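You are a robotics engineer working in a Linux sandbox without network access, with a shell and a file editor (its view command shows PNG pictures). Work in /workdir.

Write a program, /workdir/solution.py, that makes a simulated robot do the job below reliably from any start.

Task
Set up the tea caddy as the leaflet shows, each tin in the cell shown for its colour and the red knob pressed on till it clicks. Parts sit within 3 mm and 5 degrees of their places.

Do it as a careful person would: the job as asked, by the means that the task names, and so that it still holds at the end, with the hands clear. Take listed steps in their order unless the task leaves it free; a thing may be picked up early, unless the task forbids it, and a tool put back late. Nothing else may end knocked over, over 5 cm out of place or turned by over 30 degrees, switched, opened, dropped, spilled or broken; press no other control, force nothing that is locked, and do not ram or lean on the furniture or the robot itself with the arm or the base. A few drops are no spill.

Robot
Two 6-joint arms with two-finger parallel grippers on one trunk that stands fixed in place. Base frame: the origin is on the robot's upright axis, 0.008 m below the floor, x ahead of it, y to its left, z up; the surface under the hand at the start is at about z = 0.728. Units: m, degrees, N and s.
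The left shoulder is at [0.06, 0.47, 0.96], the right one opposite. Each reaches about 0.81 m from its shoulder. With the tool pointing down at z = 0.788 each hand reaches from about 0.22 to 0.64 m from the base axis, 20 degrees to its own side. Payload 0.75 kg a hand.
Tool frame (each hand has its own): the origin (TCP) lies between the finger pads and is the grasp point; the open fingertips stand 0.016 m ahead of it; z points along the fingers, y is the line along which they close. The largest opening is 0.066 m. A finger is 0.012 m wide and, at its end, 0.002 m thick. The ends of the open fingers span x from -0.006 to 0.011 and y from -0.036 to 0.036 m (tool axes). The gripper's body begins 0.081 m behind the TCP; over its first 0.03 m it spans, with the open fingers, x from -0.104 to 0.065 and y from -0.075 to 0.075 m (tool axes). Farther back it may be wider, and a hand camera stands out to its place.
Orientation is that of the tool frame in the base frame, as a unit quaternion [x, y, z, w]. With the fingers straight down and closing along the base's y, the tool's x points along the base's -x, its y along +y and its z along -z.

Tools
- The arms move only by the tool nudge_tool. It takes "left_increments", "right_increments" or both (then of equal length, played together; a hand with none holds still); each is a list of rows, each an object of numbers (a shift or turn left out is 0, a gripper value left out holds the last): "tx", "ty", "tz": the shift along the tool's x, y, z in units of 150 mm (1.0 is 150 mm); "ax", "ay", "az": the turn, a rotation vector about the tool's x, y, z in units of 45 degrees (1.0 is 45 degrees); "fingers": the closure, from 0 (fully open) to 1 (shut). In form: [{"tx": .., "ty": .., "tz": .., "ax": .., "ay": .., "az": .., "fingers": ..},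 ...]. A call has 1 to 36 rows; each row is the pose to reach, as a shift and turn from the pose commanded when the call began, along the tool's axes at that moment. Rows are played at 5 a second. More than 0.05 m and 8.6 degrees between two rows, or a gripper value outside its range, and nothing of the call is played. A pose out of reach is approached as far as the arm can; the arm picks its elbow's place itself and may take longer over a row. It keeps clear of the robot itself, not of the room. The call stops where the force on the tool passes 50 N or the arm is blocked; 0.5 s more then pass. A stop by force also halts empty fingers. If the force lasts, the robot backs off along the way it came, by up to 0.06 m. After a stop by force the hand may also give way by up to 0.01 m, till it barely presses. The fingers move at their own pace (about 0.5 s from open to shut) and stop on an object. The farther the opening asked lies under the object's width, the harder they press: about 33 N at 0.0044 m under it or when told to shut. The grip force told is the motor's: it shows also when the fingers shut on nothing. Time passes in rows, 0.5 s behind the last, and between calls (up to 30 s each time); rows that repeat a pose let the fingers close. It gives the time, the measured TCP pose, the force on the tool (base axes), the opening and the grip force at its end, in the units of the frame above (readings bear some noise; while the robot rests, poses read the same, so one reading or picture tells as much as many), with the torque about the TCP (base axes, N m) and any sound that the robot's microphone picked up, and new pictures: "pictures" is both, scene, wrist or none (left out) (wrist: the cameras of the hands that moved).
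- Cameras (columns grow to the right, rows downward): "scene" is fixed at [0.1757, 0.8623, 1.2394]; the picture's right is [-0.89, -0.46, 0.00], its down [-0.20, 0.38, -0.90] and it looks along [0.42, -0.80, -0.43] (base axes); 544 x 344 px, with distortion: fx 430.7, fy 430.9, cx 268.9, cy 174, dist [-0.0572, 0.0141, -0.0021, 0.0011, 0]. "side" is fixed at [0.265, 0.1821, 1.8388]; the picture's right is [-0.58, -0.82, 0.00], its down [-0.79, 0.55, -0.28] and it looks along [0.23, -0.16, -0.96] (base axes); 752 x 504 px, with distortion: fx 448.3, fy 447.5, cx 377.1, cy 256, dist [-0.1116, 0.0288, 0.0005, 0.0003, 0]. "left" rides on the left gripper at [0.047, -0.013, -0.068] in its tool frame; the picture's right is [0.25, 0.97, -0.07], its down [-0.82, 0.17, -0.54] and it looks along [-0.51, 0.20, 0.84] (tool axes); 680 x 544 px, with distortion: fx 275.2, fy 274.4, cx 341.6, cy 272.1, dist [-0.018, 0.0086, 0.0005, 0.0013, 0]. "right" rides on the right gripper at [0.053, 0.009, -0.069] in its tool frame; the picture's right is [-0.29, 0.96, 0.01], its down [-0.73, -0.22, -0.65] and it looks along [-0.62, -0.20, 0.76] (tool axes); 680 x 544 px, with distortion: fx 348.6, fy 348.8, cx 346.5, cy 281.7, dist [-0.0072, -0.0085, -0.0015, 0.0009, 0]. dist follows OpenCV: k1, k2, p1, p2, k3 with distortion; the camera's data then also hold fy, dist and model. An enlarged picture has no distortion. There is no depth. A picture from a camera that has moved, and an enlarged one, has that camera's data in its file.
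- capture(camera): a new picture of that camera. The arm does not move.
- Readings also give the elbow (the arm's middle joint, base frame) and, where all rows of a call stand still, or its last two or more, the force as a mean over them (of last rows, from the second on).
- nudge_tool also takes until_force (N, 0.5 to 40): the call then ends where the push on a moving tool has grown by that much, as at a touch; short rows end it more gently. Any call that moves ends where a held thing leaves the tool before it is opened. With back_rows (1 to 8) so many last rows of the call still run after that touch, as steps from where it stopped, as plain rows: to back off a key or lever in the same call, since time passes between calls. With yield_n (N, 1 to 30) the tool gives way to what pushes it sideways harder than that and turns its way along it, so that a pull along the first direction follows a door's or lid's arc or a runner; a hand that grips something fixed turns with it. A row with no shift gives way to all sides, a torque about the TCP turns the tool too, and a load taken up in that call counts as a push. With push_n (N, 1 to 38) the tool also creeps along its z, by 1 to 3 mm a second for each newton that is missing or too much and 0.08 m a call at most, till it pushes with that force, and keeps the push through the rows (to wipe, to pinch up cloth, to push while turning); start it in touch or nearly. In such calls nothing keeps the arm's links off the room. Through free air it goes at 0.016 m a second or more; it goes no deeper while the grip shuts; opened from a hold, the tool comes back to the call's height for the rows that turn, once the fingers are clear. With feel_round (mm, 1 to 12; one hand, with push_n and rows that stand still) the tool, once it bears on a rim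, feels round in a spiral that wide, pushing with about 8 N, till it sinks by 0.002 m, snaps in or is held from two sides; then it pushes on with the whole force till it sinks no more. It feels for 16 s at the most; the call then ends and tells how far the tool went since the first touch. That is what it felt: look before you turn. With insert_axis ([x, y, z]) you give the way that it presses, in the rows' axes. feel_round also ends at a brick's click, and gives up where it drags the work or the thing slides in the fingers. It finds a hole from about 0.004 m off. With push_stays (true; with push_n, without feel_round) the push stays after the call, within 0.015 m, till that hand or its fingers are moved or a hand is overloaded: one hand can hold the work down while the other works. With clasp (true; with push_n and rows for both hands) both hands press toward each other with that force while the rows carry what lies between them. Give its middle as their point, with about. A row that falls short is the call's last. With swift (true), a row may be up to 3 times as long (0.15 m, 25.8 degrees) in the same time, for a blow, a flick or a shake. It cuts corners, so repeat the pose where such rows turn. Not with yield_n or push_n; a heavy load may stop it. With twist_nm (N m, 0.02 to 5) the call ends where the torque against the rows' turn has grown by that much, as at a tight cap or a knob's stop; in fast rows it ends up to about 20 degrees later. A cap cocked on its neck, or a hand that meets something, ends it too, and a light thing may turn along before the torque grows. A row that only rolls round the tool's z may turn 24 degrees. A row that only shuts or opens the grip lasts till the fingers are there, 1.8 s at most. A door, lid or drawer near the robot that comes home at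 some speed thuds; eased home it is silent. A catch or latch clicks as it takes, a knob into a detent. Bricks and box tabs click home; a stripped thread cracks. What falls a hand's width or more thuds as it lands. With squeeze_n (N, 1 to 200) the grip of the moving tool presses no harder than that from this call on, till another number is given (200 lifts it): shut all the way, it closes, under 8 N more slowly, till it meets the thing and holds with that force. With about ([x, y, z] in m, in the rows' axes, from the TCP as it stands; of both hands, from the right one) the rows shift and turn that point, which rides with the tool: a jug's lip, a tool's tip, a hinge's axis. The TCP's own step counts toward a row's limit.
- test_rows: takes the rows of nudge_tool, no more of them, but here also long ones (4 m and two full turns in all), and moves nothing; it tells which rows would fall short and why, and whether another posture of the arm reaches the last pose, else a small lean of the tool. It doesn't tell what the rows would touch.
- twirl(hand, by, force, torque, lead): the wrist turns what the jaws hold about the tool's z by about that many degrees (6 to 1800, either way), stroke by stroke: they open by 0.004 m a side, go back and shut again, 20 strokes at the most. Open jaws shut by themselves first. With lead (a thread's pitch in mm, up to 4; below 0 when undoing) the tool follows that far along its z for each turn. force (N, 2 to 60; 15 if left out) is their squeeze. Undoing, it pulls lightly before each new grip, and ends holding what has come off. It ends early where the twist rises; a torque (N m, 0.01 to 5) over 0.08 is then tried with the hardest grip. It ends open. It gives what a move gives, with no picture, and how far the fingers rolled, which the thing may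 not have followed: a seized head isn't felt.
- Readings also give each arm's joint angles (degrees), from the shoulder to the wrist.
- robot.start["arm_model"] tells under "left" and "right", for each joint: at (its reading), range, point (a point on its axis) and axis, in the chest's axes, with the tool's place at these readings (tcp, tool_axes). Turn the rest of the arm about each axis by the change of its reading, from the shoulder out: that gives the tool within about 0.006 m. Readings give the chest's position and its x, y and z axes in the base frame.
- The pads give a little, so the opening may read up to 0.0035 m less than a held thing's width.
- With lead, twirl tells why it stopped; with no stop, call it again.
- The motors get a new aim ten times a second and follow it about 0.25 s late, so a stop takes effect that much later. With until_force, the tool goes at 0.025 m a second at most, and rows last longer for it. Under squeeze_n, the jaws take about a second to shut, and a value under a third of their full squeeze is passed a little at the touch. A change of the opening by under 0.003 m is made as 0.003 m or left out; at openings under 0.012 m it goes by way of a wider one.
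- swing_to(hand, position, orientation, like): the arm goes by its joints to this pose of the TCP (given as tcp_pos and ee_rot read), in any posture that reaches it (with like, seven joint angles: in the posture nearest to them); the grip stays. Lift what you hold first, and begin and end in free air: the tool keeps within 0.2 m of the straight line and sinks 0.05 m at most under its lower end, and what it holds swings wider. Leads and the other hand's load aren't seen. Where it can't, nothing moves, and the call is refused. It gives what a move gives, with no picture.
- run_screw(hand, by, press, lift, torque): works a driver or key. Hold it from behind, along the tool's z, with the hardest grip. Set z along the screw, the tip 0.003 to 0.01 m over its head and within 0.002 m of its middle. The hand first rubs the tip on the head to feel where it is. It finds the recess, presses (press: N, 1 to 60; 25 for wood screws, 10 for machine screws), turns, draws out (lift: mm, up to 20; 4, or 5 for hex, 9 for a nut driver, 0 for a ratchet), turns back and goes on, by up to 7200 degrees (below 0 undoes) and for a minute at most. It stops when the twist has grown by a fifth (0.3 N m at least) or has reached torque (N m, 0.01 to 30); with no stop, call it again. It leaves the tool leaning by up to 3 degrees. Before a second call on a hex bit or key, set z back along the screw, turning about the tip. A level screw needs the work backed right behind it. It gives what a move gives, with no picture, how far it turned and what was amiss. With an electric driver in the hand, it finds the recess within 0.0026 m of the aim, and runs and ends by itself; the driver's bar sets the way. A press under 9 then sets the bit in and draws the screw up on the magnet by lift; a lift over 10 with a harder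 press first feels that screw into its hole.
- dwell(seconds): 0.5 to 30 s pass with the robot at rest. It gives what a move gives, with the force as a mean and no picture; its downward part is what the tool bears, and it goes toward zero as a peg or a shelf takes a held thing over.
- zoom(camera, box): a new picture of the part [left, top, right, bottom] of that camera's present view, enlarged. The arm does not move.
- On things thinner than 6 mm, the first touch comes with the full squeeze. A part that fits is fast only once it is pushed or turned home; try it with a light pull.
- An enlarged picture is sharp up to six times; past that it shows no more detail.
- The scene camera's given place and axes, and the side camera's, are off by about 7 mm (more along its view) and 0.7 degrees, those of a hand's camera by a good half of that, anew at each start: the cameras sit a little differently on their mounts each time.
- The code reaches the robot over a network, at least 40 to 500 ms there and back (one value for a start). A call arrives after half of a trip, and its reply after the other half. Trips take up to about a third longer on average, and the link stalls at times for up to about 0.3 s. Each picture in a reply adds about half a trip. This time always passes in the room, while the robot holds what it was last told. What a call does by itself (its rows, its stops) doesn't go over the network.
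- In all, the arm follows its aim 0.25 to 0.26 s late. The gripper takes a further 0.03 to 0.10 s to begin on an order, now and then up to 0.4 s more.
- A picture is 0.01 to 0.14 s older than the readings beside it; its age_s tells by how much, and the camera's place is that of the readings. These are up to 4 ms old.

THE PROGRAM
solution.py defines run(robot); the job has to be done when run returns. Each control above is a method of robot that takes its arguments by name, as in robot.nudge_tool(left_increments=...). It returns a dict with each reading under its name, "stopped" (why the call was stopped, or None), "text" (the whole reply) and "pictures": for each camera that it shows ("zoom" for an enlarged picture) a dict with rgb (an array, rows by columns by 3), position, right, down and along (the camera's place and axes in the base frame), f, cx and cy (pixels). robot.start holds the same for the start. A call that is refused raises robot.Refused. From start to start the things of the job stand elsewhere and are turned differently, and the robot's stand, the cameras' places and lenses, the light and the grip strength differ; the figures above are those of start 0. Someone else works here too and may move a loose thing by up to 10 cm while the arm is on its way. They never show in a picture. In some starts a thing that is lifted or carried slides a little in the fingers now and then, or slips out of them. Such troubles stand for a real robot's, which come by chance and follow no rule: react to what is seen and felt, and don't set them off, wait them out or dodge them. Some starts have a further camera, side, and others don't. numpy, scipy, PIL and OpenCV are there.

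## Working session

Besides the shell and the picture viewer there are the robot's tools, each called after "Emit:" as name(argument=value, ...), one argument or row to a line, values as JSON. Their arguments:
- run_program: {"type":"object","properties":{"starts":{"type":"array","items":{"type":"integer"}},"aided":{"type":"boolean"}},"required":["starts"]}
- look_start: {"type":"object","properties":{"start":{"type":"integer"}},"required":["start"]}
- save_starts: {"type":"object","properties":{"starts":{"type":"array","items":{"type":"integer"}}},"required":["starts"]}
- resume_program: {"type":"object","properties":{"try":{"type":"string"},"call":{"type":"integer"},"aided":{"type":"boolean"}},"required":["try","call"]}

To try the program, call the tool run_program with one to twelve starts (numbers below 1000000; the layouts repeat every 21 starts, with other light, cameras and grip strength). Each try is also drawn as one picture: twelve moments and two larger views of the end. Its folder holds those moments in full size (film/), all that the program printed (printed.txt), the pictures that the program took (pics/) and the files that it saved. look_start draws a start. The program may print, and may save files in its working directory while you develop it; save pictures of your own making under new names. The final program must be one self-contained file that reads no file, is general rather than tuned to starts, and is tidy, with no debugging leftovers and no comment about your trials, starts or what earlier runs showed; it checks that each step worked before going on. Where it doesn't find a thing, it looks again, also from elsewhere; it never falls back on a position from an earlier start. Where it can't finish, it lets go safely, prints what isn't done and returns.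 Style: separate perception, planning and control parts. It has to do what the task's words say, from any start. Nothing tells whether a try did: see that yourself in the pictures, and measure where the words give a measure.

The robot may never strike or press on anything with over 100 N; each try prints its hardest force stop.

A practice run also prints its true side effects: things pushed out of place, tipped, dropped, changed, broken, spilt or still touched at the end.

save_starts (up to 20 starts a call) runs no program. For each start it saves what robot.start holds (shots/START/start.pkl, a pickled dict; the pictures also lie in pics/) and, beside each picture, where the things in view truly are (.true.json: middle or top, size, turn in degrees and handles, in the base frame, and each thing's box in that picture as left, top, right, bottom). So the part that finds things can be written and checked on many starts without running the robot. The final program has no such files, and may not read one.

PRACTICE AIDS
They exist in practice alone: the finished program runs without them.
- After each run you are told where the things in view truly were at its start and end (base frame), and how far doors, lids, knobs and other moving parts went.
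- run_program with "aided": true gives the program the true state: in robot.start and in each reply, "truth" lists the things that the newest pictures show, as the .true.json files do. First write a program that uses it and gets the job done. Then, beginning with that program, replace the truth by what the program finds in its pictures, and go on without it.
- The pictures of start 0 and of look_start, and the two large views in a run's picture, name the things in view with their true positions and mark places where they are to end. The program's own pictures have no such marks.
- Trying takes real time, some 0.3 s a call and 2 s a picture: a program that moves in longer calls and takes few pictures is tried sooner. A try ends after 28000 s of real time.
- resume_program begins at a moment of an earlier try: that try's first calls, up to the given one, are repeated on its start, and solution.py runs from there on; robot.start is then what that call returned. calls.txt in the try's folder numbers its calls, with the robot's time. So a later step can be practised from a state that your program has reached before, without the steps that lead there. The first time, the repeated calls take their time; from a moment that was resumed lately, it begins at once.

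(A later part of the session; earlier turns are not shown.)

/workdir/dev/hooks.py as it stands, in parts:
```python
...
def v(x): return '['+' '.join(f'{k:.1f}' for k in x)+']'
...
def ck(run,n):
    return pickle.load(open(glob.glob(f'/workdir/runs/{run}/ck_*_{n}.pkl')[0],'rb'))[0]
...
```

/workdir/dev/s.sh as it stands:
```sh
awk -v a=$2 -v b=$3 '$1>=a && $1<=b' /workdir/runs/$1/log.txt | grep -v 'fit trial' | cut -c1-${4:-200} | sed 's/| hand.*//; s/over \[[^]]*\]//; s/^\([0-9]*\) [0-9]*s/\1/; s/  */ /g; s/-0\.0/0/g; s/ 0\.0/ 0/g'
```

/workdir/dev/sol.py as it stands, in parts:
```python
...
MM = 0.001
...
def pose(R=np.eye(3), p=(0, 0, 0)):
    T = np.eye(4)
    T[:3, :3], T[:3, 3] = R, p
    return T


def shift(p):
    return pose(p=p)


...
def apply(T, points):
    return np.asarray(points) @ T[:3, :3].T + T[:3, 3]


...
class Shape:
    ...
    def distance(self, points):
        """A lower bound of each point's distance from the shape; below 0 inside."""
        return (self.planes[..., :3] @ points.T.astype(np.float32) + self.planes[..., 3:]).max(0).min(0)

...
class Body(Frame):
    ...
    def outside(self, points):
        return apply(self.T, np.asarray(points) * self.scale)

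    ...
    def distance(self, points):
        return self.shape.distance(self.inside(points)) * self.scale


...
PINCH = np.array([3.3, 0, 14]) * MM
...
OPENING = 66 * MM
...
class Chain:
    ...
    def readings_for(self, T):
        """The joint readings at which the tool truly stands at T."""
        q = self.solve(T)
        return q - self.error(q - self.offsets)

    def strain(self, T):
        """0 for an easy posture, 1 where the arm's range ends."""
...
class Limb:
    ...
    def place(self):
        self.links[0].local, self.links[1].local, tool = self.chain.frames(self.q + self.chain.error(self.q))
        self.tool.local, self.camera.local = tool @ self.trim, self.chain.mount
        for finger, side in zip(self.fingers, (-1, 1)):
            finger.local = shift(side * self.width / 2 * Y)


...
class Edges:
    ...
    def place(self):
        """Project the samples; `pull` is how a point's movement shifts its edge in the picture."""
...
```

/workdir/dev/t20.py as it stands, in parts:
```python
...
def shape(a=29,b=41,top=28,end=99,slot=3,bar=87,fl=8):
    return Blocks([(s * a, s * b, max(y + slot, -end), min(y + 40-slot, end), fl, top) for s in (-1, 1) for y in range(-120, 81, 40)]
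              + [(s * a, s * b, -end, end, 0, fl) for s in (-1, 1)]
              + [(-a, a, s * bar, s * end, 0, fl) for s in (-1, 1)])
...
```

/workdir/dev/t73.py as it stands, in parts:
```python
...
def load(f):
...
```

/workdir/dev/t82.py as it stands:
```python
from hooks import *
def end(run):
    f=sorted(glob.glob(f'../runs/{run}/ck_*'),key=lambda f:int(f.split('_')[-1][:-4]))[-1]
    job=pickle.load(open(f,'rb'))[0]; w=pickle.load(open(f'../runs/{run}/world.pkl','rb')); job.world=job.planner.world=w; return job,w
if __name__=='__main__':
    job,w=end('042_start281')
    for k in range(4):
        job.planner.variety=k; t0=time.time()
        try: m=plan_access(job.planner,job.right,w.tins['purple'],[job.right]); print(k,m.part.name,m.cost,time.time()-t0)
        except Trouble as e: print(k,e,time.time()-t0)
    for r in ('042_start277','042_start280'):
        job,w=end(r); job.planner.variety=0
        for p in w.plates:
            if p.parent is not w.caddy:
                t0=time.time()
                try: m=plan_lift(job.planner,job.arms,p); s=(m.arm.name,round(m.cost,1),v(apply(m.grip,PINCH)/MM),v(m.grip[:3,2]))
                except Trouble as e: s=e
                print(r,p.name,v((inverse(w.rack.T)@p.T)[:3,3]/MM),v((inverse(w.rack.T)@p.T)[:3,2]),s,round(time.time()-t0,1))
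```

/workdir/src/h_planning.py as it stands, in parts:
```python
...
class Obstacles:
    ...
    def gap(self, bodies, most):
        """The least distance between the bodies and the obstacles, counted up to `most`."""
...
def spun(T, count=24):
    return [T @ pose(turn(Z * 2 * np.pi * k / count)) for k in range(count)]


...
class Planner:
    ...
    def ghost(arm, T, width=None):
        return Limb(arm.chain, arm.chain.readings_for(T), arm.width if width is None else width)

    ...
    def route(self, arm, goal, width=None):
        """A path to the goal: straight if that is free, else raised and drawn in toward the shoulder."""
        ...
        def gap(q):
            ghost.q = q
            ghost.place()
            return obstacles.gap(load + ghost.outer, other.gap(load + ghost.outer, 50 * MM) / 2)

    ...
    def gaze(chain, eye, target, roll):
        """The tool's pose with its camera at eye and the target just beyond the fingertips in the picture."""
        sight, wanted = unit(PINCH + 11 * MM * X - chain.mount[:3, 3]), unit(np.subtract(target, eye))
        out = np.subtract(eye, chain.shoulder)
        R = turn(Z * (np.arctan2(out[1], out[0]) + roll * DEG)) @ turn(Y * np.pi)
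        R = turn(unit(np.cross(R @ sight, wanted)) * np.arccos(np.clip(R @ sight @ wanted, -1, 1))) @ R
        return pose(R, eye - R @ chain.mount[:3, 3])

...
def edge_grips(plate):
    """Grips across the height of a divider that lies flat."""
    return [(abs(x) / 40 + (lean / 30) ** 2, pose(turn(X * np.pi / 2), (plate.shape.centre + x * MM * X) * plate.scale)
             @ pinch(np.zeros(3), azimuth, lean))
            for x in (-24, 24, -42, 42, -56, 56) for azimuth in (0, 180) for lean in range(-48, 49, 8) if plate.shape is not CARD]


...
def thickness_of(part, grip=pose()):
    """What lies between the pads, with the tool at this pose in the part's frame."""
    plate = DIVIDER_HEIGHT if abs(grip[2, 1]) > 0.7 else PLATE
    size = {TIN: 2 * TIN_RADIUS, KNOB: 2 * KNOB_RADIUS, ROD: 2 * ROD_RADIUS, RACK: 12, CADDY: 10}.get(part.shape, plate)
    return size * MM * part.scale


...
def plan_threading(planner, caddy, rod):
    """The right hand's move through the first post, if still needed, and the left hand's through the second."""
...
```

```bash
cd /workdir && for s in 321 331 324 332 334; do echo "== $s"; grep -iE "trouble|drop|GAVE|DONE" runs/044_start$s/printed.txt | cut -c1-900 | head -20; done; ls runs/044_start321 | head -40; cat dev/hooks.py | head -150
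```

```text
== 321
111 TEST shor. travel<hover<fetch<slot_in| 118 no grip for the short divider. plan_lift<pass_on<plan_plate<slo| 125 no grip for the short divider. plan_lift<pass_on<plan_plate<slo| 134 no grip for the short divider. plan_lift<pass_on<plan_plate<slo| 143 no grip for the short divider. plan_lift<pass_on<plan_plate<slo| 152 no grip for the short divider. plan_lift<pass_on<plan_plate<slo| 161 no grip for the short divider. plan_lift<pass_on<plan_plate<slo| 170 no grip for the short divider. plan_lift<pass_on<plan_plate<slo| 179 no grip for the short divider. plan_lift<pass_on<plan_plate<slo| 188 no grip for the short divider. plan_lift<pass_on<plan_plate<slo| GAVE UP JUDGE n=1 worst caddy 0.0 
== 331
86 TEST shor. move_by<withdraw<fetch<slot_in| 214 TEST long. travel<hover<fetch<slot_in| 368 TEST purp. travel<hover<fetch<lower_tin<sta| 389  knob unseen. review<recover| 410  knob unseen. review<recover| 452  knob isn't found. survey<recover| 473  knob unseen. review<recover| 515  knob isn't found. survey<recover| 557  knob isn't found. survey<recover| 599  knob isn't found. survey<recover| 641  knob isn't found. survey<recover| 683  knob isn't found. survey<recover| GAVE UP JUDGE n=7 worst orange tin 2.0 tinbelief 1.1
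== 324
105 TEST shor. travel<hover<fetch<slot_in| 254 TEST long. travel<hover<fetch<slot_in| 403 TEST purp. move_by<withdraw<fetch<lower_tin| 458 TEST whit. travel<hover<fetch<lower_tin<sta| 612 TEST yell. move_by<withdraw<fetch<lower_tin| 823 TEST rod. travel<hover<fetch<thread_rod| 831 no free way for the right hand. travel<hover<reach_for<pick<fetc| 839 no free way for the right hand. travel<hover<reach_for<pick<fetc| 849 no free way for the right hand. travel<hover<reach_for<pick<fetc| 859 no free way for the right hand. travel<hover<reach_for<pick<fetc| 869 no free way for the right hand. travel<hover<reach_for<pick<fetc| 879 no free way for the right hand. travel<hover<reach_for<pick<fetc| 889 no free way for the right hand. travel<hover<reach_for<pick<fetc| 909 a pose was out of reach. play<follow<settle<reach_for<pic| 1026 TEST knob. travel<hover<fetch<park<plan_sma| DONE 1117 JUDGE n=1
== 332
93 TEST shor. travel<hover<fetch<slot_in| 267 TEST long. travel<hover<fetch<slot_in| 385 TEST oran. travel<hover<fetch<lower_tin<sta| 493 TEST whit. move_by<withdraw<fetch<lower_tin| 775 TEST teal. move_by<withdraw<fetch<lower_tin| 877 TEST rod. travel<hover<fetch<thread_rod| 983 TEST knob. travel<hover<fetch<park<plan_sma| 991 no free way for the right hand. travel<hover<reach_for<pick<fetc| DONE 1079 JUDGE n=16 worst card 2.5 tinbelief 0.8
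== 334
98 TEST shor. travel<hover<fetch<slot_in| 229 TEST long. travel<hover<fetch<slot_in| 332 TEST oran. travel<hover<fetch<lower_tin<sta| 447 TEST blac. travel<hover<fetch<lower_tin<sta| 538  red tin unseen. track<size_up<reach_for<pick<fet| 680 TEST teal. move_by<withdraw<fetch<lower_tin| 731 TEST rod. travel<hover<fetch<thread_rod| 747 something is in the right hand's way. settle<reach_for<pick<fetch<thre| 760 something is in the right hand's way. settle<reach_for<pick<fetch<thre| 894 TEST knob. travel<hover<fetch<park<plan_sma| DONE 988 JUDGE n=16 worst teal tin 1.8 tinbelief 0.8
calls.txt
ck_110.5_43.pkl
film
film.png
fit_0045.jpg
fit_0047.jpg
fit_0052.jpg
fit_0062.jpg
fit_0064.jpg
fit_0066.jpg
fit_0069.jpg
fit_0074.jpg
fit_0099.jpg
fit_0101.jpg
fit_0104.jpg
loc_0042.jpg
loc_0042.pkl
loc_0118.jpg
loc_0118.pkl
log.txt
pics
printed.txt
shots.pkl
solution.py
world.pkl
import sys,pickle,glob,time,traceback,functools
import sol; from truthy import *
sys.path.insert(0,'/workdir'); from mont import mont
np.set_printoptions(suppress=True,linewidth=200,precision=1)
_l=open('/workdir/dev/lib.py').read(); exec(_l[_l.index('def draw'):])
class G: forces=[]; n=0; t=0; log=None; truth=None; pics=True; dump=False; job=None
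def log(*a): print(f'{G.n} {G.t:.0f}s',*a,file=G.log,flush=True)
def v(x): return '['+' '.join(f'{k:.1f}' for k in x)+']'
U=spreads(1,1)
class Proxy:
    def __init__(s,r): s.r=r; s.start=r.start; s.Refused=r.Refused
    def __getattr__(s,k):
        if k.startswith('__'): raise AttributeError(k)
        def f(**kw):
            G.n+=1; r=getattr(s.r,k)(**kw); G.t=r.get('time',G.t)
            if r.get('truth'): G.truth=r['truth']
            odd=[l for l in r.get('text','').split('\n') if l and not l.startswith(('left_','right_','time','chest','truth')) and 'allow a turn' not in l]
            if odd and k in('nudge_tool','swing_to','dwell'): log('!!',str(odd)[:300],r.get('left_tcp_pos'),r.get('right_tcp_pos'))
            return r
        return f
    def __reduce__(s): return (int,())
def wrapm(cls,name,after=None,before=None):
    f=getattr(cls,name)
    @functools.wraps(f)
    def g(self,*a,**k):
        c=before(self,*a,**k) if before else None
        r=f(self,*a,**k)
        if after: after(self,r,c,*a,**k)
        return r
    setattr(cls,name,g)
def a_play(rig,r,c,aims,widths=None,**k):
    who=[f.name for f in traceback.extract_stack()[:-2] if f.name not in('g','follow')][-1]
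    for a in aims: log('   .',who,a.name[0],len(aims[a]),v(a.tool.p/MM),'over',v((a.chain.forward(a.aim)-a.chain.forward(a.neutral(a.q)))[:3,3]/MM),'w',round(a.width/MM,1),'F',v(rig.reply[a.name+'_force']))
wrapm(Rig,'play',a_play)
def a_settle(rig,r,n,arm,goal,within=0,points=PINCH,*a,**k): log('  settle',G.n-n,v(np.reshape(apply(arm.tool.T,points)-apply(goal,points),(-1,3)).mean(0)/MM),v(difference(goal,arm.tool.T)[3:]/DEG))
wrapm(Rig,'settle',a_settle,lambda *a,**k:G.n)
def a_feed(rig,r,n,arm,goal,way,point=PINCH,*a,**k): log('  feed',G.n-n,v((apply(arm.tool.T,point)-apply(goal,point))/MM))
wrapm(Rig,'feed',a_feed,lambda *a,**k:G.n)
def a_fit(eyes,fit,c,views,loose,*a,**k):
    who=[f.name for f in traceback.extract_stack()[:-2] if f.name not in('g','track')][-1]
    log('  fit',who,*[f'| {f.name} {"%d %.2f"%fit.support(f) if f in loose else ""} {v(difference(s,f.local)/U)}' for f,s in zip(fit.frames,fit.starts)])
    if G.dump or G.pics and min(fit.support(b)[1] for b in loose)<.4 and who!='find_in_hand': pickle.dump((views,list(loose),eyes.world),open(f'dump_{G.n:04d}.pkl','wb'))
    if G.pics: mont([draw(x,fit) for x in views],min(len(views),3),f'fit_{G.n:04d}.jpg')
wrapm(Eyes,'fit',a_fit)
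def announce(name):
    def before(job,*a,**k): log(name.upper(),*[x.name for x in a if hasattr(x,'name')])
    wrapm(Job,name,None,before)
def checkpoint(job,step):
    pickle.dump((job,step,G.n),open(f'ck_{G.t:.1f}_{G.n}.pkl','wb')); log('CHECKPOINT',step)
def begin(robot):
    G.log=open('log.txt','w'); P=Proxy(robot); step=0
    if type(robot).__name__=='Mock': G.job=robot.job; G.job.rig.robot=P; G.n=0; return P,G.job,1
    if robot.start.get('time',1)>0:
        for f in sorted(glob.glob(f'/workdir/runs/*/ck_{robot.start["time"]:.1f}_*.pkl'))[::-1]:
            job,step,G.n=pickle.load(open(f,'rb'))
            if norm(np.subtract(job.rig.reply['left_tcp_pos'],robot.start['left_tcp_pos']))<.002: break
        [a.__dict__.setdefault('taken',None) for a in job.arms]; job.rig.robot=job.eyes.robot=P; job.world.trunk.shape=TRUNK
        for b in job.world.things:
            b.shape={'caddy':CADDY,'knob':KNOB,'rod':ROD,'card':CARD,'short divider':SHORT,'long divider':LONG,'rack':RACK,"rod's rest":REST}.get(b.name,TIN)
    else: job=Job(P)
    G.job=job; return P,job,step

import copyreg
_S={id(getattr(sol,n)):n for n in 'CADDY KNOB ROD CARD SHORT LONG RACK REST TIN TRUNK'.split()}
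def _shape(n): return getattr(sol,n)
def _red(s): return (_shape,(_S[id(s)],)) if id(s) in _S else object.__reduce_ex__(s,2)
for _c in(Blocks,Turned): copyreg.pickle(_c,_red)
def ck(run,n):
    return pickle.load(open(glob.glob(f'/workdir/runs/{run}/ck_*_{n}.pkl')[0],'rb'))[0]
def tr(f,*a):
    try: r=f(*a); return getattr(r,'cost',r is not None)
    except Trouble as e: return str(e)
```

```bash
cd /workdir && ls runs/044_start321/film runs/044_start331/film; bash dev/s.sh 044_start331 345 390 220 | head -90
```

```text
runs/044_start321/film:
00_0s.png
01_20s.png
02_46s.png
03_69s.png
04_117s.png
05_139s.png
06_178s.png
07_211s.png
08_251s.png
09_302s.png
10_381s.png
11_423s.png

runs/044_start331/film:
00_0s.png
01_33s.png
02_94s.png
03_136s.png
04_203s.png
05_281s.png
06_444s.png
07_626s.png
08_822s.png
09_975s.png
10_1146s.png
11_1213s.png
347 . lower_tin l 2 [317.2 111.6 802.1] w 44.3 F [0.6 0.6 -0.8]
348 . lower_tin l 2 [318.2 111.0 804.0] w 44.3 F [2.8 -3.6 -2.0]
349 . lower_tin l 2 [317.8 111.0 804.8] w 44.3 F [2.4 -4.2 -3.2]
349 LET_GO left caddy
350 . grip l 2 [317.3 110.5 805.7] w 52.2 F [3.2 -2.7 -2.0]
352 . move_by l 7 [318.1 109.4 852.8] w 52.2 F [-0.9 -0.1 -1.5]
355 SEATED orange tin [0.9 0 0 -0.1 -0.1 0]
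356 CHECKPOINT 8
356 STAND_IN purple tin
357 . travel r 25 [412.7 -369.1 837.3] w 65.9 F [0.1 0.4 1.3]
358 settle 0 [0.2 -1.4 -2.1] [0.1 0 0.2]
359 . settle r 9 [413.4 -368.7 793.2] w 65.9 F [0.2 0 0.5]
359 settle 1 [1.0 -1.0 -0.3] [0.2 -0.2 0.4]
361 . settle r 2 [412.1 -368.1 792.4] w 65.9 F [0.3 -0.2 0.5]
361 settle 1 [-0.1 -0.1 -1.0] [-0.1 0.2 0.2]
361 TAKE right purple tin
362 . grip r 2 [412.7 -367.8 792.2] w 44.3 F [-0.3 0 1.4]
363 . move_by r 7 [410.9 -368.2 834.5] w 44.3 F [0.1 -0.9 -4.5]
364 . move_by l 3 [317.9 108.5 868.7] w 52.2 F [-0.5 -0.5 -1.8]
365 . travel l 24 [341.1 330.4 1054.9] w 52.2 F [2.9 -1.8 0.9]
366 . travel r 17 [433.5 -268.4 1032.0] w 44.3 F [-4.5 -2.6 -2.5]
366 TESTDROP ['purple tin', 'travel', 0.38] [430.4 -270.9 999.2]
367 !! ['heard: thud'] [0.3431, 0.3349, 1.0528] [0.4394, -0.2618, 1.0313]
367 . grip r 2 [435.1 -267.5 1032.0] w 56.2 F [-1.7 -0.8 -0.7]
368 !! ['heard: thud, thud, thud, thud'] [0.3431, 0.3349, 1.0528] [0.4394, -0.2618, 1.0313]
368 . grip r 2 [435.1 -267.5 1032.0] w 0 F [-3.1 -1.8 -1.0]
368 PRINT 368 Trouble: TEST purp. travel<hover<fetch<lower_tin<sta
368 RECOVER purple tin
368 REVIEW purple tin
369 . travel l 2 [341.6 330.8 1051.0] w 52.2 F [-0.6 -0.1 -0.2]
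369 WATCH right
370 . travel r 5 [426.1 -373.4 1017.3] w 65.7 F [4.5 -0.4 -0.1]
371 WATCH right
372 . travel r 8 [329.9 -291.5 1015.8] w 65.7 F [2.1 2.3 0.7]
373 WATCH right
374 . travel r 14 [334.7 -180.8 993.9] w 65.7 F [-1.8 -4.4 -1.3]
375 gone ['rod', 'knob'] of 7
375 found purple tin [431.8 -177.6 740.5] [75.2 65.4 -75.0]
376 . travel r 19 [338.3 -333.7 1059.3] w 65.7 F [3.0 1.5 1.7]
376 WATCH left
377 . travel l 18 [413.0 -106.4 1056.9] w 65.9 F [-5.1 4.9 -1.1]
378 WATCH left
379 . travel l 6 [483.9 12.7 1086.2] w 65.9 F [4.2 -2.4 1.0]
380 WATCH left
381 . travel l 10 [308.5 -23.6 1101.0] w 65.9 F [2.4 -3.0 0.7]
382 gone [] of 8
383 . travel l 16 [340.6 329.0 1054.1] w 65.9 F [2.7 -1.1 1.4]
383 WATCH right
384 . travel r 20 [522.5 -362.2 997.3] w 65.7 F [-6.2 -0.2 -0.5]
385 WATCH right
386 . travel r 9 [469.0 -221.2 1030.1] w 65.7 F [5.6 2.7 2.5]
387 WATCH right
388 . travel r 10 [279.1 -149.7 1168.7] w 65.7 F [1.9 3.5 2.9]
389 rackgone 352 301 0.79 [-1.7 -4.1 -0.4 0 0 0.1]
389 gone [] of 9
389 found rod [683.7 -59.5 731.4] [-83.4 60.4 81.8]
389 PRINT 389 Trouble: the knob isn't where it was expected. review<recover
389 RECOVER purple tin
389 REVIEW knob
390 . travel l 2 [340.0 330.3 1051.2] w 65.9 F [0.6 -0.3 0.5]
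390 WATCH right
```

View /workdir/runs/044_start321/film.png

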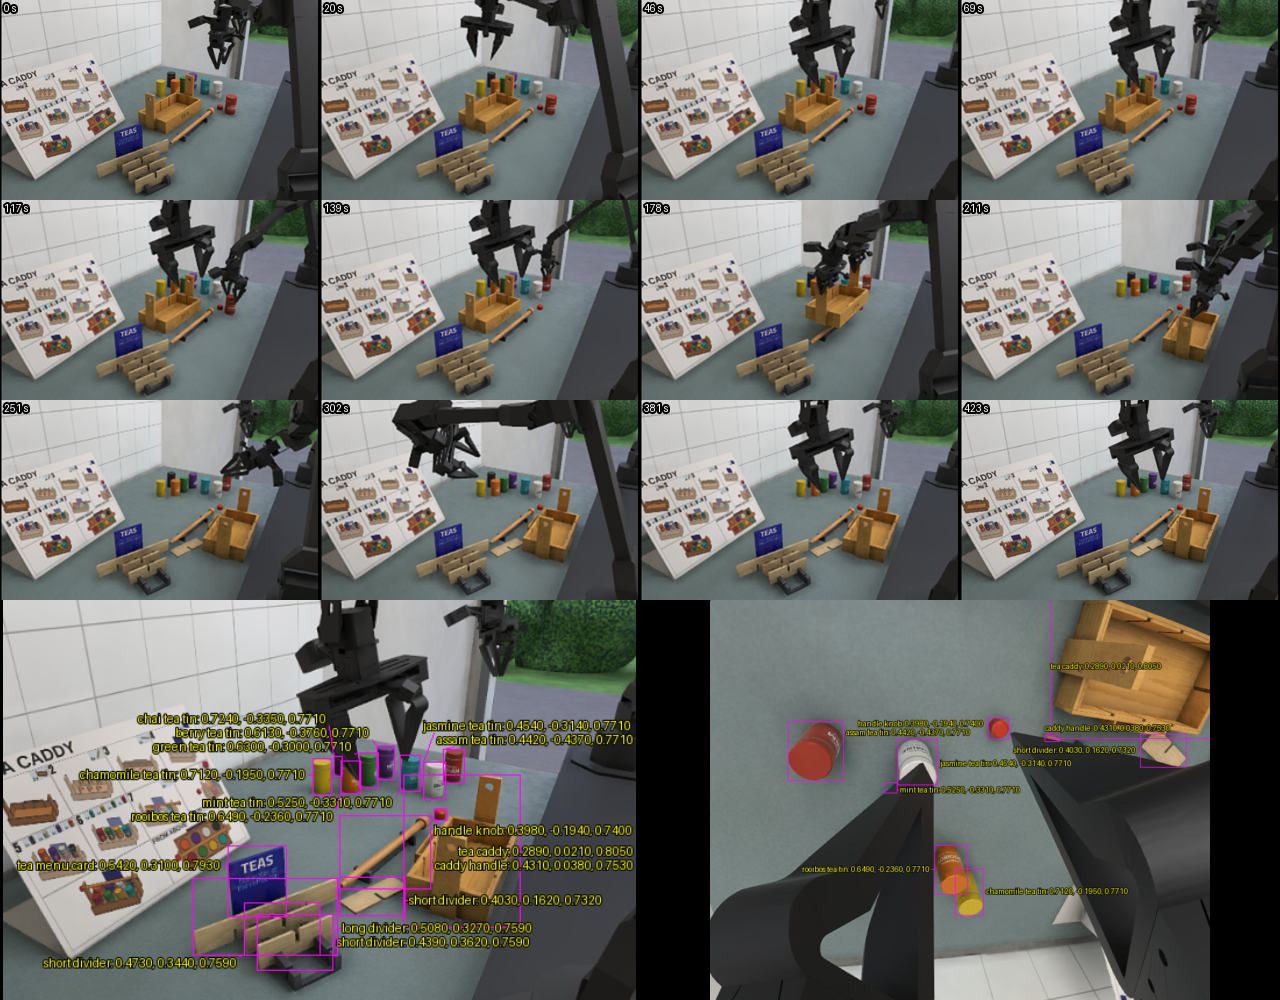

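```bash
cd /workdir/dev && cat > t95.py <<'EOF'
from t82 import *
import matplotlib
job,w=end('044_start321'); P=job.planner; P.variety=0
p=[b for b in w.shorts if b.parent is None][0]
print(v(p.middle/MM), p.T[:3,:3].round(2))
for b in w.known:
    if b is not p:
        d=b.distance(p.outside(p.shape.skin)).min()
        if d<.06: print(b.name, d/MM)
for arm in job.arms:
  rows={}
  for T in spun(p.T,2):
    for c,g in edge_grips(p):
        G_=T@g
        if G_[2,2]>0: continue
        s=arm.chain.strain(G_)
        wd=min(thickness_of(p,g)+14*MM,OPENING)
        gh=P.ghost(arm,G_,wd).outer
        gs={b.name:Obstacles([b],0).gap(gh,.01) for b in w.known if b is not p}
        k=min(gs,key=gs.get)
        key=tuple((apply(G_,PINCH)[:2]/MM).round())
        if s<1 and (key not in rows or rows[key][0]<gs[k]): rows[key]=(gs[k],k,round(s,2),round(c,1), wd)
  for k,r in sorted(rows.items()): print(arm.name,k,r)
EOF
python3 t95.py 2>&1 | tail -30
```

```text
Traceback (most recent call last):
  File "/workdir/dev/t95.py", line 2, in <module>
    import matplotlib
ModuleNotFoundError: No module named 'matplotlib'
```

```bash
cd /workdir/dev && sed -i '/matplotlib/d' t95.py && python3 t95.py 2>&1 | sed 's/np.float64//g' | tail -30
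```

```text
[404.8 160.3 731.0] [[ 0.4 -0.  -0.9]
 [ 0.9  0.   0.4]
 [ 0.  -1.   0. ]]
caddy 6.856635727713476
long divider 5.210419632029925
rod 16.893298694118933
rod's rest 9.422446664962727
left ((384.0), (111.0)) (-0.0028171371668577194, 'caddy', (0.25), 2.5, (0.056383210842382875))
left ((389.0), (123.0)) (-0.0039007291197776794, 'caddy', 0, 1.7, (0.056383210842382875))
left ((396.0), (139.0)) (-0.00190969358664006, "rod's rest", 0, 1.2, (0.056383210842382875))
left ((414.0), (182.0)) (-0.00439119782542894, 'rod', 0, 2.4, (0.056383210842382875))
left ((421.0), (197.0)) (-0.003843892365694046, 'rod', 0, 2.2, (0.056383210842382875))
left ((426.0), (210.0)) (0.0020517505723455045, 'long divider', 0, 2.0, (0.056383210842382875))
right ((384.0), (111.0)) (-0.0028179846704006195, 'caddy', (0.73), 2.5, (0.056383210842382875))
right ((389.0), (123.0)) (-0.005965201184153557, 'caddy', (0.83), 2.2, (0.056383210842382875))
right ((396.0), (139.0)) (-0.01078803837299347, 'caddy', (0.77), 2.4, (0.056383210842382875))
```

```bash
cd /workdir/dev && cat > t95.py <<'EOF'
from t82 import *
job,w=end('044_start321'); P=job.planner; P.variety=0
p=[b for b in w.shorts if b.parent is None][0]
arm=job.left
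print(w.table)
for T in spun(p.T,2):
    for c,g in edge_grips(p):
        G_=T@g
        if G_[2,2]>0: continue
        key=tuple((apply(G_,PINCH)[:2]/MM).round())
        if key[1]<205: continue
        out=[]
        for room in (14,4):
          wd=min(thickness_of(p,g)+room*MM,OPENING)
          for sh in (0,.4,1):
            gh=P.ghost(arm,shift(sh*.05*Z)@G_,wd).outer
            gs={b.name:Obstacles([b],0).gap(gh,.01) for b in w.known if b is not p}
            gs['floor']=Obstacles([],w.table).gap(gh,.01)
            k=min(gs,key=gs.get); out.append(f'{k[:5]} {gs[k]/MM:.1f}')
        print(round(c,1),round(arm.chain.strain(G_),2),v(G_[:3,2]),out)
EOF
python3 t95.py 2>&1 | sed 's/np.float64//g' | tail -30
```

```text
0.7292938222646743
4.0 0 [-0.3 -0.7 -0.7] ['short -20.3', 'short -19.6', 'card -7.8', 'short -20.3', 'short -19.6', 'card -7.8']
3.2 0 [-0.3 -0.6 -0.8] ['short -17.7', 'short -9.2', 'card -1.1', 'short -17.7', 'short -9.2', 'card -1.1']
2.5 0 [-0.2 -0.5 -0.8] ['short -5.3', 'rod 1.1', 'long  6.0', 'short -5.3', 'long  -3.0', 'long  6.2']
2.0 0 [-0.2 -0.4 -0.9] ['floor -2.4', 'rod 1.0', 'long  6.8', 'long  -2.4', 'long  -2.4', 'long  7.2']
1.7 0 [-0.1 -0.3 -1.0] ['floor -1.8', 'rod 0.9', 'long  6.9', 'long  -2.2', 'long  -2.1', 'long  7.2']
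1.5 0 [-0.1 -0.1 -1.0] ['rod -3.2', 'rod 0.1', 'long  7.1', 'long  -2.2', 'long  -2.2', 'long  7.4']
1.4 0 [-0.0 0.0 -1.0] ['rod -5.4', 'rod -0.8', 'long  7.4', 'rod -4.7', 'long  0.5', 'long  7.7']
1.5 0 [0.1 0.1 -1.0] ['rod -5.3', 'rod -1.4', 'long  7.8', 'rod -4.9', 'rod 1.5', 'long  8.2']
1.7 0 [0.1 0.3 -1.0] ['rod -5.3', 'rod -2.1', 'long  8.4', 'rod -5.0', 'rod 0.9', 'long  8.8']
2.0 0 [0.2 0.4 -0.9] ['rod -5.7', 'rod -2.3', 'long  8.1', 'rod -5.7', 'rod 0.6', 'long  8.4']
2.5 0 [0.2 0.5 -0.8] ['rod -5.7', 'rod -2.5', 'long  7.8', 'rod -5.7', 'rod 0.3', 'long  7.8']
3.2 0 [0.3 0.6 -0.8] ['rod -5.7', 'rod -2.7', 'long  8.6', 'rod -6.6', 'rod 0.0', 'long  8.9']
4.0 0.08 [0.3 0.7 -0.7] ['rod -9.6', 'rod -3.6', 'long  8.9', 'caddy -6.8', 'rod -1.3', 'long  9.2']
4.0 0.17 [0.3 0.7 -0.7] ['caddy -19.8', 'caddy -17.7', 'caddy -5.7', 'caddy -19.8', 'caddy -17.7', 'caddy -5.7']
3.2 0 [0.3 0.6 -0.8] ['caddy -19.8', 'caddy -11.3', 'long  8.6', 'caddy -19.8', 'caddy -11.3', 'long  8.9']
2.5 0 [0.2 0.5 -0.8] ['caddy -10.0', 'rod -2.5', 'long  7.8', 'caddy -10.0', 'rod 0.3', 'long  7.8']
2.0 0 [0.2 0.4 -0.9] ['rod -5.7', 'rod -2.3', 'long  8.1', 'rod -5.7', 'rod 0.6', 'long  8.4']
1.7 0 [0.1 0.3 -1.0] ['rod -5.3', 'rod -2.1', 'long  8.4', 'rod -5.0', 'rod 0.9', 'long  8.7']
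1.5 0 [0.1 0.1 -1.0] ['rod -5.3', 'rod -1.3', 'long  7.8', 'rod -4.9', 'rod 1.4', 'long  8.2']
1.4 0 [-0.0 0.0 -1.0] ['rod -5.4', 'rod -0.8', 'long  7.4', 'rod -4.7', 'long  0.5', 'long  7.7']
1.5 0 [-0.1 -0.1 -1.0] ['rod -3.2', 'rod 0.1', 'long  7.1', 'long  -2.2', 'long  -2.2', 'long  7.4']
1.7 0 [-0.1 -0.3 -1.0] ['floor -1.8', 'rod 0.9', 'long  6.9', 'long  -2.3', 'long  -2.1', 'long  7.2']
2.0 0 [-0.2 -0.4 -0.9] ['floor -2.4', 'rod 1.0', 'long  6.8', 'long  -2.4', 'long  -2.4', 'long  7.1']
2.5 0 [-0.2 -0.5 -0.8] ['short -9.3', 'rod 1.1', 'long  5.9', 'short -9.3', 'long  -3.0', 'long  6.1']
3.2 0 [-0.3 -0.6 -0.8] ['short -12.2', 'short -7.4', 'card -0.5', 'short -12.2', 'short -7.4', 'card -0.5']
4.0 0 [-0.3 -0.7 -0.7] ['short -13.8', 'short -13.0', 'card -7.2', 'short -13.8', 'short -13.0', 'card -7.2']
```

```bash
cd /workdir && bash dev/s.sh 044_start324 822 925 200 | grep -vE "WATCH|travel|settle" | head -90; ls runs/044_start324 | grep -E "loc|ck_|gone|dump" | tr '\n' ' '; cat dev/live.py
```

```text
822 !! ['heard: thud'] [0.1929, 0622, 0.9685] [0.451, 0672, 0.9244]
822 . grip r 2 [451.4 -56.2 913.1] w 27.3 F [5.8 4.2 -0.1]
823 . grip r 2 [451.4 -56.2 913.6] w 0 F [5.3 4.2 0.3]
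823 RECOVER rod
823 REVIEW rod
830 gone [] of 1
830 found rod [355.7 -173.9 727.6] [-58.2 71.3 62.2]
830 THREAD_ROD
831 RECOVER rod
831 REVIEW rod
838 gone [] of 2
838 THREAD_ROD
839 RECOVER rod
841 REVIEW rod
848 gone [] of 2
848 THREAD_ROD
849 RECOVER rod
851 REVIEW rod
858 gone [] of 2
858 THREAD_ROD
859 RECOVER rod
861 REVIEW rod
868 gone [] of 2
868 THREAD_ROD
869 RECOVER rod
871 REVIEW rod
878 gone [] of 2
878 THREAD_ROD
879 RECOVER rod
881 REVIEW rod
888 gone [] of 2
888 THREAD_ROD
889 RECOVER rod
891 REVIEW rod
898 gone [] of 2
898 THREAD_ROD
907 !! ['right hand out of reach, approached as far as the arm can: row 3 (row 3: joint 2 at its end (1 is at the shoulder); short by 007 m and 0 degrees)'] [0.3372, 0.333, 1.067] [0.3933, -
909 RECOVER rod
910 . move_by r 4 [383.7 -43.3 783.5] w 36.7 F [6.0 4.9 -1.9]
910 REVIEW rod
917 gone [] of 2
917 THREAD_ROD
924 TAKE right rod
925 . grip r 2 [387.4 -51.3 748.0] w 15.2 F [-2.7 -1.8 2.4]
ck_1040.2_700.pkl ck_1077.7_729.pkl ck_1162.4_805.pkl ck_1499.8_1015.pkl ck_1648.9_1108.pkl ck_1661.5_1115.pkl ck_264.5_162.pkl ck_306.1_198.pkl ck_349.2_236.pkl ck_463.1_318.pkl ck_521.0_358.pkl ck_522.1_359.pkl ck_572.1_391.pkl ck_653.1_442.pkl ck_779.5_517.pkl ck_823.8_545.pkl ck_868.4_573.pkl ck_916.4_603.pkl ck_93.5_43.pkl dump_0931.pkl dump_0937.pkl dump_0992.pkl dump_0997.pkl loc_0042.jpg loc_0042.pkl loc_0112.jpg loc_0112.pkl loc_0261.jpg loc_0261.pkl loc_0410.jpg loc_0410.pkl loc_0465.jpg loc_0465.pkl loc_0619.jpg loc_0619.pkl loc_0830.jpg loc_0830.pkl loc_1033.jpg loc_1033.pkl from hooks import *
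for n in ['survey','carry','slot_in','stand_in','park','slide','watch','thread_rod','fit_knob','touch','take','let_go','review','recover','check_tins','slip_on','lay_down','squeeze_handle','give_up']: announce(n)
def where(e): return '<'.join(f.name for f in traceback.extract_tb(e.__traceback__)[::-1] if 'sol.py' in f.filename and f.name!='attempt')
_ca=sol.calibrate_arms
def ca(chains,shots,w): pickle.dump((shots,),open('shots.pkl','wb')); return _ca(chains,shots,w)
sol.calibrate_arms=ca
def pr(s):
    e=sys.exc_info()[1]; s=re.sub(r'stopped in row.*left the tool.*','DROP',s); s=f'{G.n} {s[:90]} '+(where(e)[:32] if e and s[0]=='T' else ''); log('PRINT',s); print(s.replace("isn't where it was expected","unseen").replace('Trouble: the','').replace('Trouble: ',''),end='| ')
sol.print=pr
def a_gone(eyes,r,c,views,bodies,update=False):
    if r or update: log('  gone',[b.name for b in r],'of',len(bodies))
    if r and G.pics and views: pickle.dump((views,bodies,eyes.world),open(f'gone_{G.n:04d}.pkl','wb')); mont([draw(x,bodies=eyes.world.known) for x in views],min(len(views),3),f'gone_{G.n:04d}.jpg')
wrapm(Eyes,'gone',a_gone)
_sup=Fit.support
def sup(s,*a,**k):
    r=_sup(s,*a,**k)
    if sys._getframe(1).f_code.co_name=='gone' and s.frames[0].name=='rack': log('  rackgone',sum(e.proof.sum() for e in s.edges),'%d %.2f'%r,v(difference(s.starts[0],s.frames[0].local)/U))
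    return r
Fit.support=sup
wrapm(Search,'accept',lambda s,r,c,b:log('  found',b.name,v(b.p/MM),v(rotvec(b.T[:3,:3])/DEG)))
wrapm(Job,'leave_seated',lambda j,r,c,m,*a:log('SEATED',m.part.name,v(r/U)))
import os,json,re
CFG=json.load(open('/workdir/dev/plan.json')).get((re.findall(r'start(\d+)',os.getcwd()) or [''])[-1],{})
_follow=Rig.follow
def follow(rig,paths,widths=None):
    st=[f.name for f in traceback.extract_stack()]
    for arm,path in paths.items():
        for d in CFG.get('drop',[]):
            if arm.held and d[0] in arm.held.name and d[1] in st:
                CFG['drop'].remove(d); _follow(rig,{arm:path[:max(1,int(len(path)*d[2]))]}); log('TESTDROP',d,v(arm.held.middle/MM))
                rig.grip({arm:min(arm.width+.012,.066)}); rig.grip({arm:0}); raise Stopped('TEST '+d[0][:4])
    for d in CFG.get('drop',[]):
        if d[0]=='caddy' and st[-2]=='carry':
            d[3]-=1
            if d[3]<0:
                CFG['drop'].remove(d); _follow(rig,{a:p[:max(1,int(len(p)*d[2]))] for a,p in paths.items()}); arm=getattr(rig,d[1]); log('TESTDROP',d)
                rig.grip({arm:.03}); rig.grip({arm:0}); raise Stopped('TEST')
    _follow(rig,paths,widths)
Rig.follow=follow
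def a_locate(s,r,c,b,l):
    if G.pics and G.n>40: pickle.dump((s.views,b,s.world,c),open(f'loc_{G.n:04d}.pkl','wb')); mont([draw(x,bodies=[b],scene=s.world.known) for x in s.views],3,f'loc_{G.n:04d}.jpg')
wrapm(Search,"locate",a_locate,lambda s,b,l:b.T)
def run(robot):
    P,job,step=begin(robot); mock=type(robot).__name__=='Mock'
    try:
        if step==0: job.attempt(job.survey)
        if step<=1: job.plan=[(n,getattr(a,'func',a).__name__,getattr(a,'args',()),p) for n,a,p in job.steps()]
        for k in range(max(step,1),len(job.plan)+1):
            if k not in CFG.get('steps',[k]): continue
            if not mock and k>step: job.rig._call(P.dwell,seconds=.5); checkpoint(job,k)
            n,a,args,p=job.plan[k-1]; job.attempt(partial(getattr(job,a),*args),p)
        print('DONE',G.n,end=' ')
    except Trouble as e: print('GAVE UP',end=' '); job.give_up()
    except Exception as e: log(traceback.format_exc()); print('CRASH',traceback.format_exc()[-400:])
    if not mock: pickle.dump(job.world,open('world.pkl','wb'))
    if G.truth and not mock:
        try: judge(robot,job.world)
        except Exception as e: print('nojudge',repr(e)[:60])
def judge(robot,w):
    tr={}
    for c in robot.start['pictures']:
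        for t in robot.capture(camera=c).get('truth',[]): tr[t['name']+str(t['centre'])]=t
    nm=lambda n:{'tea caddy':'caddy','tea menu card':'card','caddy handle':'rod','handle knob':'knob'}.get(n,NAMES.get(n.split()[0],'')+' tin' if 'tin' in n else n)
    B=[b for b in w.group(w.caddy) if any(nm(t['name'])==b.name for t in tr.values())]
    Q=np.array([min((np.array(t['centre']) for t in tr.values() if nm(t['name'])==b.name),key=lambda c:norm(c-b.middle)) for b in B])
    P=apply(inverse(w.caddy.T),[b.middle for b in B]); p,q=P-P.mean(0),Q-Q.mean(0)
    a=np.arctan2(np.cross(q,p)[:,2].sum(),(q*p)[:,:2].sum()); L=q@turn(Z*a).T; ref=[k for k,b in enumerate(B) if b.shape in(CADDY,SHORT,LONG)]
    W=np.array([min((apply(T,b.shape.centre*b.scale) for T in w.seats(b.shape)),key=lambda c:norm(c-m),default=m) for b,m in zip(B,P)])
    L+=(W-L)[ref].mean(0); T=[k for k,b in enumerate(B) if b.shape is TIN]
    for k,b in enumerate(B): log('JUDGE',b.name,'true',v((L-W)[k]/MM),'belief',v((P-W)[k]/MM))
    e=np.linalg.norm((L-W)[:,:2],axis=1)/MM; print(f'JUDGE n={len(B)} worst {B[e.argmax()].name} {e.max():.1f}',end=' ')
    if T: print('tinbelief %.1f'%np.linalg.norm((L-P)[T,:2]/MM,axis=1).max())
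def a_lo(e,r,c,views,b):
    if r and G.pics: log('  otherwise',b.name,v(c[:3,2]),v(b.T[:3,2])); pickle.dump((views,[b],e.world),open(f'dump_{G.n:04d}.pkl','wb'))
wrapm(Eyes,'lies_otherwise',a_lo,lambda e,views,b:b.T)
```

```bash
cd /workdir/dev && cat > t96.py <<'EOF'
from hooks import *
def at(run,ckn,locn):
    job=ck(run,ckn); views,b,w,c=pickle.load(open(f'../runs/{run}/loc_{locn:04d}.pkl','rb'))
    job.world=job.planner.world=job.eyes.world=w; b.lost=False
    return job,w,b,views
def home(job,arm):
    m=np.array([1,arm.chain.side,1]); T=job.planner.gaze(arm.chain,m*(0.30,0.36,1.13),m*(0.42,0.25,job.world.table),0)
    arm.q=arm.chain.readings_for(T); arm.width=OPENING; arm.trim=pose(); arm.place()
def who(P,bodies,w,arm=None):
    gs={b.name:Obstacles([b],0).gap(bodies,.03) for b in [*w.known,w.trunk]}
    gs['floor']=Obstacles([],w.table).gap(bodies,.03)
    k=min(gs,key=gs.get); return f'{k[:7]} {gs[k]/MM:.1f}'
if __name__=='__main__':
  job,w,b,views=at('044_start324',805,830); P=job.planner
  print(w.missing, v(b.p/MM))
  for a in job.arms: home(job,a)
  for k in (0,1,2,3,3,3):
    P.variety=k; t0=time.time()
    mv=plan_threading(P,w.caddy,w.rod)
    if not mv: print(k,None); continue
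    m=mv[0]; T=m.poses[0]@m.grip; arm=job.right
    H=shift(m.source.way_out)@T
    print(k,round(m.cost,1),v(T[:3,3]/MM),v(T[:3,2]),'strain',round(arm.chain.strain(T),2),[who(P,P.ghost(arm,H,wd).outer,w) for wd in (m.source.width,OPENING)],P.route(arm,H,m.source.width) is not None,round(time.time()-t0,1))
EOF
python3 t96.py 2>&1 | tail -30; cat ../src/d_world.py
```

```text
[] [355.7 -173.9 727.6]
0 5.4 [391.9 -32.8 749.7] [-0.4 0.4 -0.8] strain 0.28 ['card 5.6', 'card -4.7'] False 0.2
1 5.5 [389.8 -38.7 747.8] [-0.4 0.4 -0.8] strain 0.21 ['card 5.5', 'card -4.7'] False 0.2
2 5.6 [392.4 -39.1 745.7] [-0.6 0.4 -0.7] strain 1.12 ['card 9.3', 'card -1.1'] False 0.2
3 6.0 [395.1 -31.5 747.5] [-0.6 0.3 -0.7] strain 1.18 ['card 9.6', 'card -0.8'] True 0.3
3 3.1 [395.1 -31.5 747.5] [-0.6 0.3 -0.7] strain 1.18 ['card 9.6', 'card -0.8'] True 0.2
3 5.1 [395.1 -31.5 747.5] [-0.6 0.3 -0.7] strain 1.18 ['card 9.6', 'card -0.8'] True 0.3


class World:
    """What is known of the things on the table. They count as lost until they have been found."""

    def __init__(self):
        self.things, self.table, self.scale = [], TABLE_GUESS, 1.0
        self.trunk = Body("trunk", TRUNK, "grey", pose())
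        self.caddy, self.rack = self._add("caddy", CADDY, "oak"), self._add("rack", RACK, "grey")
        self.shorts = [self._add("short divider", SHORT, "birch") for _ in range(3)]
        self.long, self.card = self._add("long divider", LONG, "birch"), self._add("card", CARD, "blue")
        self.plates = [*self.shorts, self.long, self.card]
        for plate in self.plates:
            plate.parent = self.rack
        self.rod, self.rest = self._add("rod", ROD, "oak"), self._add("rod's rest", REST, "grey")
        self.tins = {colour: self._add(colour + " tin", TIN, colour) for colour in TIN_COLOURS}
        self.knob = self._add("knob", KNOB, "red")

    def _add(self, name, shape, colour):
        self.things.append(Body(name, shape, colour, pose(turn(-Z * np.pi / 2))))
        self.things[-1].lost = True
        return self.things[-1]

    def measure(self):
        """The caddy tells the table's height and the size of all parts."""
        self.table, self.scale = self.caddy.p[2], self.caddy.scale
        for body in self.things:
            body.scale = self.scale

    @property
    def known(self):
        return [body for body in self.things if not body.lost]

    @property
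    def missing(self):
        return [body for body in self.things if body.lost]

    @property
    def small(self):
        """The tins and the knob, as far as they are loose on the table."""
        return [body for body in self.known if body.shape in (TIN, KNOB) and body.parent is None]

    @property
    def floor(self):
        """The hands stay above this height: over everything while something isn't found."""
        return self.table + (0.19 if self.missing else 0)

    def group(self, body):
        return [b for b in self.things if b.rides_on(body)]

    def lose(self, body):
        body.put(body.T)
        for b in self.group(body):
            b.lost = True

    def seat(self, x, y, z=FLOOR, yaw=0):
        return pose(turn(Z * yaw * DEG), np.array([x, y, z]) * MM * self.scale)

    def seats(self, shape):
        """The places in the caddy for parts of this shape; the cells back row first and from left to right."""
        return {SHORT: [self.seat(x, 0, yaw=90) for x in (PITCH, 0, -PITCH)], LONG: [self.seat(0, 0)],
                CARD: [self.seat(0, POCKET, POCKET_FLOOR)],
                TIN: [self.seat((k % 4 - 1.5) * PITCH, (0.5 - k // 4) * PITCH) for k in range(8)]}.get(shape, [])

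    @property
    def slots(self):
        return [self.seat(0, k * SLOT_PITCH, SLOT_FLOOR) for k in range(-2, 3)]

    @property
    def rod_to_go(self):
        """How far the rod is from home (nominal mm) once it lies in the first post's hole; else None."""
        hole = self.rod.inside(self.caddy.at(LENGTH + POST, 0, HOLE)) / MM
        return hole[2] - ROD_HEAD if norm(hole[:2]) < 6 and hole[2] < ROD_LENGTH else None

    def vacancies(self, body):
        """The body's last pose, and those of the free seats and slots into which it may have fallen."""
        poses = [self.caddy.T @ seat for seat in self.seats(body.shape) if not self.caddy.lost]
        poses += [self.rack.T @ slot for slot in self.slots if body in self.plates and not self.rack.lost]
        return [body.T] + [T for T in poses if not any(b.distance(apply(T, [(0.02, 0, 0.03)]))[0] < MM for b in self.known)]

    def carrier_of(self, body):
        """The caddy, the rack or the rod, if the body is in it or on it."""
        if body is self.knob and not self.rod.lost and norm(body.middle - self.rod.at(0, 0, ROD_LENGTH)) < 12 * MM:
            return self.rod
        if body is self.rod and self.rod_to_go is not None:
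            return self.caddy
        for carrier in (self.caddy, self.rack) if body.shape not in (CADDY, RACK, REST) else ():
            if not carrier.lost and np.all(np.abs(carrier.inside(body.middle)[:2]) < carrier.shape.vertices.max(0)[:2]):
                return carrier
        return None
```

```bash
cd /workdir && bash dev/s.sh 044_start334 730 778 200 | grep -vE "WATCH" | head -90; bash dev/s.sh 044_start332 983 1003 200 | grep -vE "WATCH|travel"
```

```text
730 . grip r 2 [418.6 -127.9 823.6] w 25.5 F [2.8 2.8 -2.3]
731 . grip r 2 [417.4 -128.2 823.4] w 0 F [2.4 2.0 -0.7]
731 PRINT 731 Trouble: TEST rod. travel<hover<fetch<thread_rod
731 RECOVER rod
731 REVIEW rod
732 . travel l 12 [340.4 328.9 1053.8] w 66.0 F [3.1 -1.3 0.7]
733 . travel r 13 [354.9 -175.2 1028.3] w 66.0 F [1.9 1.8 0.3]
735 . travel r 8 [290.1 -72.5 1009.7] w 66.0 F [-1.2 -4.2 -0.5]
737 . travel r 12 [471.4 -183.5 1027.8] w 66.0 F [-2.4 -1.9 -0.8]
738 gone [] of 1
738 found rod [318.4 -216.2 735.9] [-55.2 76.1 56.1]
738 THREAD_ROD
739 . travel r 17 [364.3 -111.9 791.7] w 35.0 F [0.5 0.1 0.8]
741 . settle r 2 [362.7 -112.9 791.5] w 35.0 F [2.1 3.0 -2.6]
742 . settle r 2 [364.2 -112.6 793.9] w 35.0 F [3.6 2.0 -2.3]
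742 settle 2 [-1.1 -1.0 -0.9] [-0.2 0.2 0.3]
743 . settle r 9 [371.3 -111.4 756.5] w 33.8 F [-3.0 -2.6 10.7]
744 . ease r 3 [372.3 -111.2 757.6] w 35.0 F [-1.6 -1.8 0.4]
744 settle 2 [7.1 0.7 7.6] [-0.1 -0.9 -0.3]
746 . settle r 3 [370.9 -110.8 757.1] w 33.3 F [0.5 -0.9 13.1]
747 PRINT 747 Trouble: something is in the right hand's way. settle<reach_for<pick<fetch<thre
747 RECOVER rod
748 . move_by r 6 [370.2 -111.8 789.5] w 35.0 F [4.7 3.2 -1.3]
748 REVIEW rod
749 . travel l 2 [340.7 331.1 1053.9] w 66.0 F [2.1 -1.7 -0.3]
750 . travel r 10 [395.4 -172.2 1027.9] w 66.0 F [0.0 -0.1 -0.6]
752 . travel r 8 [273.8 -132.9 1027.5] w 66.0 F [2.9 2.9 0.5]
754 . travel r 12 [270.7 -23.9 1025.7] w 66.0 F [-2.6 -6.0 -1.5]
755 gone [] of 2
755 THREAD_ROD
756 . travel r 21 [362.5 -116.0 793.7] w 35.0 F [-2.1 -1.1 0.7]
758 . settle r 2 [362.9 -115.4 793.5] w 35.0 F [-3.0 -1.9 2.0]
758 settle 1 [-1.6 -0.4 -1.4] [0.1 0.4 0]
759 . settle r 9 [369.3 -111.4 771.0] w 38.2 F [-7.9 -9.9 25.4]
760 PRINT 760 Trouble: something is in the right hand's way. settle<reach_for<pick<fetch<thre
760 RECOVER rod
761 . move_by r 4 [368.7 -111.8 790.5] w 35.0 F [2.3 2.2 -2.4]
762 . travel l 2 [340.4 331.9 1054.7] w 66.0 F [2.8 -1.6 0.7]
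763 . travel r 14 [337.0 -335.6 1069.4] w 35.0 F [2.4 1.8 0.9]
763 REVIEW rod
764 . travel l 2 [342.7 331.3 1052.6] w 66.0 F [-2.4 0.8 -1.1]
765 . travel r 17 [284.2 -7.6 1027.8] w 66.0 F [-1.2 -4.8 -1.7]
767 . travel r 14 [399.5 -202.6 1008.2] w 66.0 F [3.5 1.9 -1.0]
769 . travel r 11 [269.7 -120.5 1027.8] w 66.0 F [3.1 2.5 0.3]
770 gone [] of 2
770 THREAD_ROD
771 . travel r 23 [361.8 -114.1 797.1] w 35.0 F [0.6 0.1 2.1]
773 . settle r 2 [360.6 -113.6 794.5] w 35.0 F [0.2 -0.7 1.4]
774 . settle r 2 [360.6 -113.3 794.5] w 35.0 F [1.6 2.1 -1.6]
775 . settle r 2 [361.9 -113.3 796.9] w 35.0 F [3.3 2.8 -2.1]
775 settle 3 [-0.4 0.2 -1.1] [-0.1 0 -0.1]
776 . settle r 9 [361.1 -115.8 751.3] w 35.0 F [-2.3 -1.3 1.1]
777 . settle r 2 [362.1 -115.7 751.0] w 35.0 F [-2.1 -3.2 1.2]
778 . settle r 2 [362.8 -115.5 751.3] w 35.0 F [-2.5 -4.8 0.8]
983 . grip r 2 [303.4 -222.4 840.1] w 0 F [1.1 0.2 -2.1]
983 RECOVER knob
983 REVIEW knob
990 gone [] of 1
990 found knob [333.2 -159.8 749.2] [-180.0 0 0]
990 FIT_KNOB
990 PARK
991 RECOVER knob
991 REVIEW knob
998 gone [] of 2
998 FIT_KNOB
998 PARK
1002 settle 0 [0.4 0.8 -0.5] [0.2 -0.4 -0.5]
1003 . settle r 9 [327.1 -170.8 744.9] w 51.9 F [-0.7 -0.6 2.1]
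```

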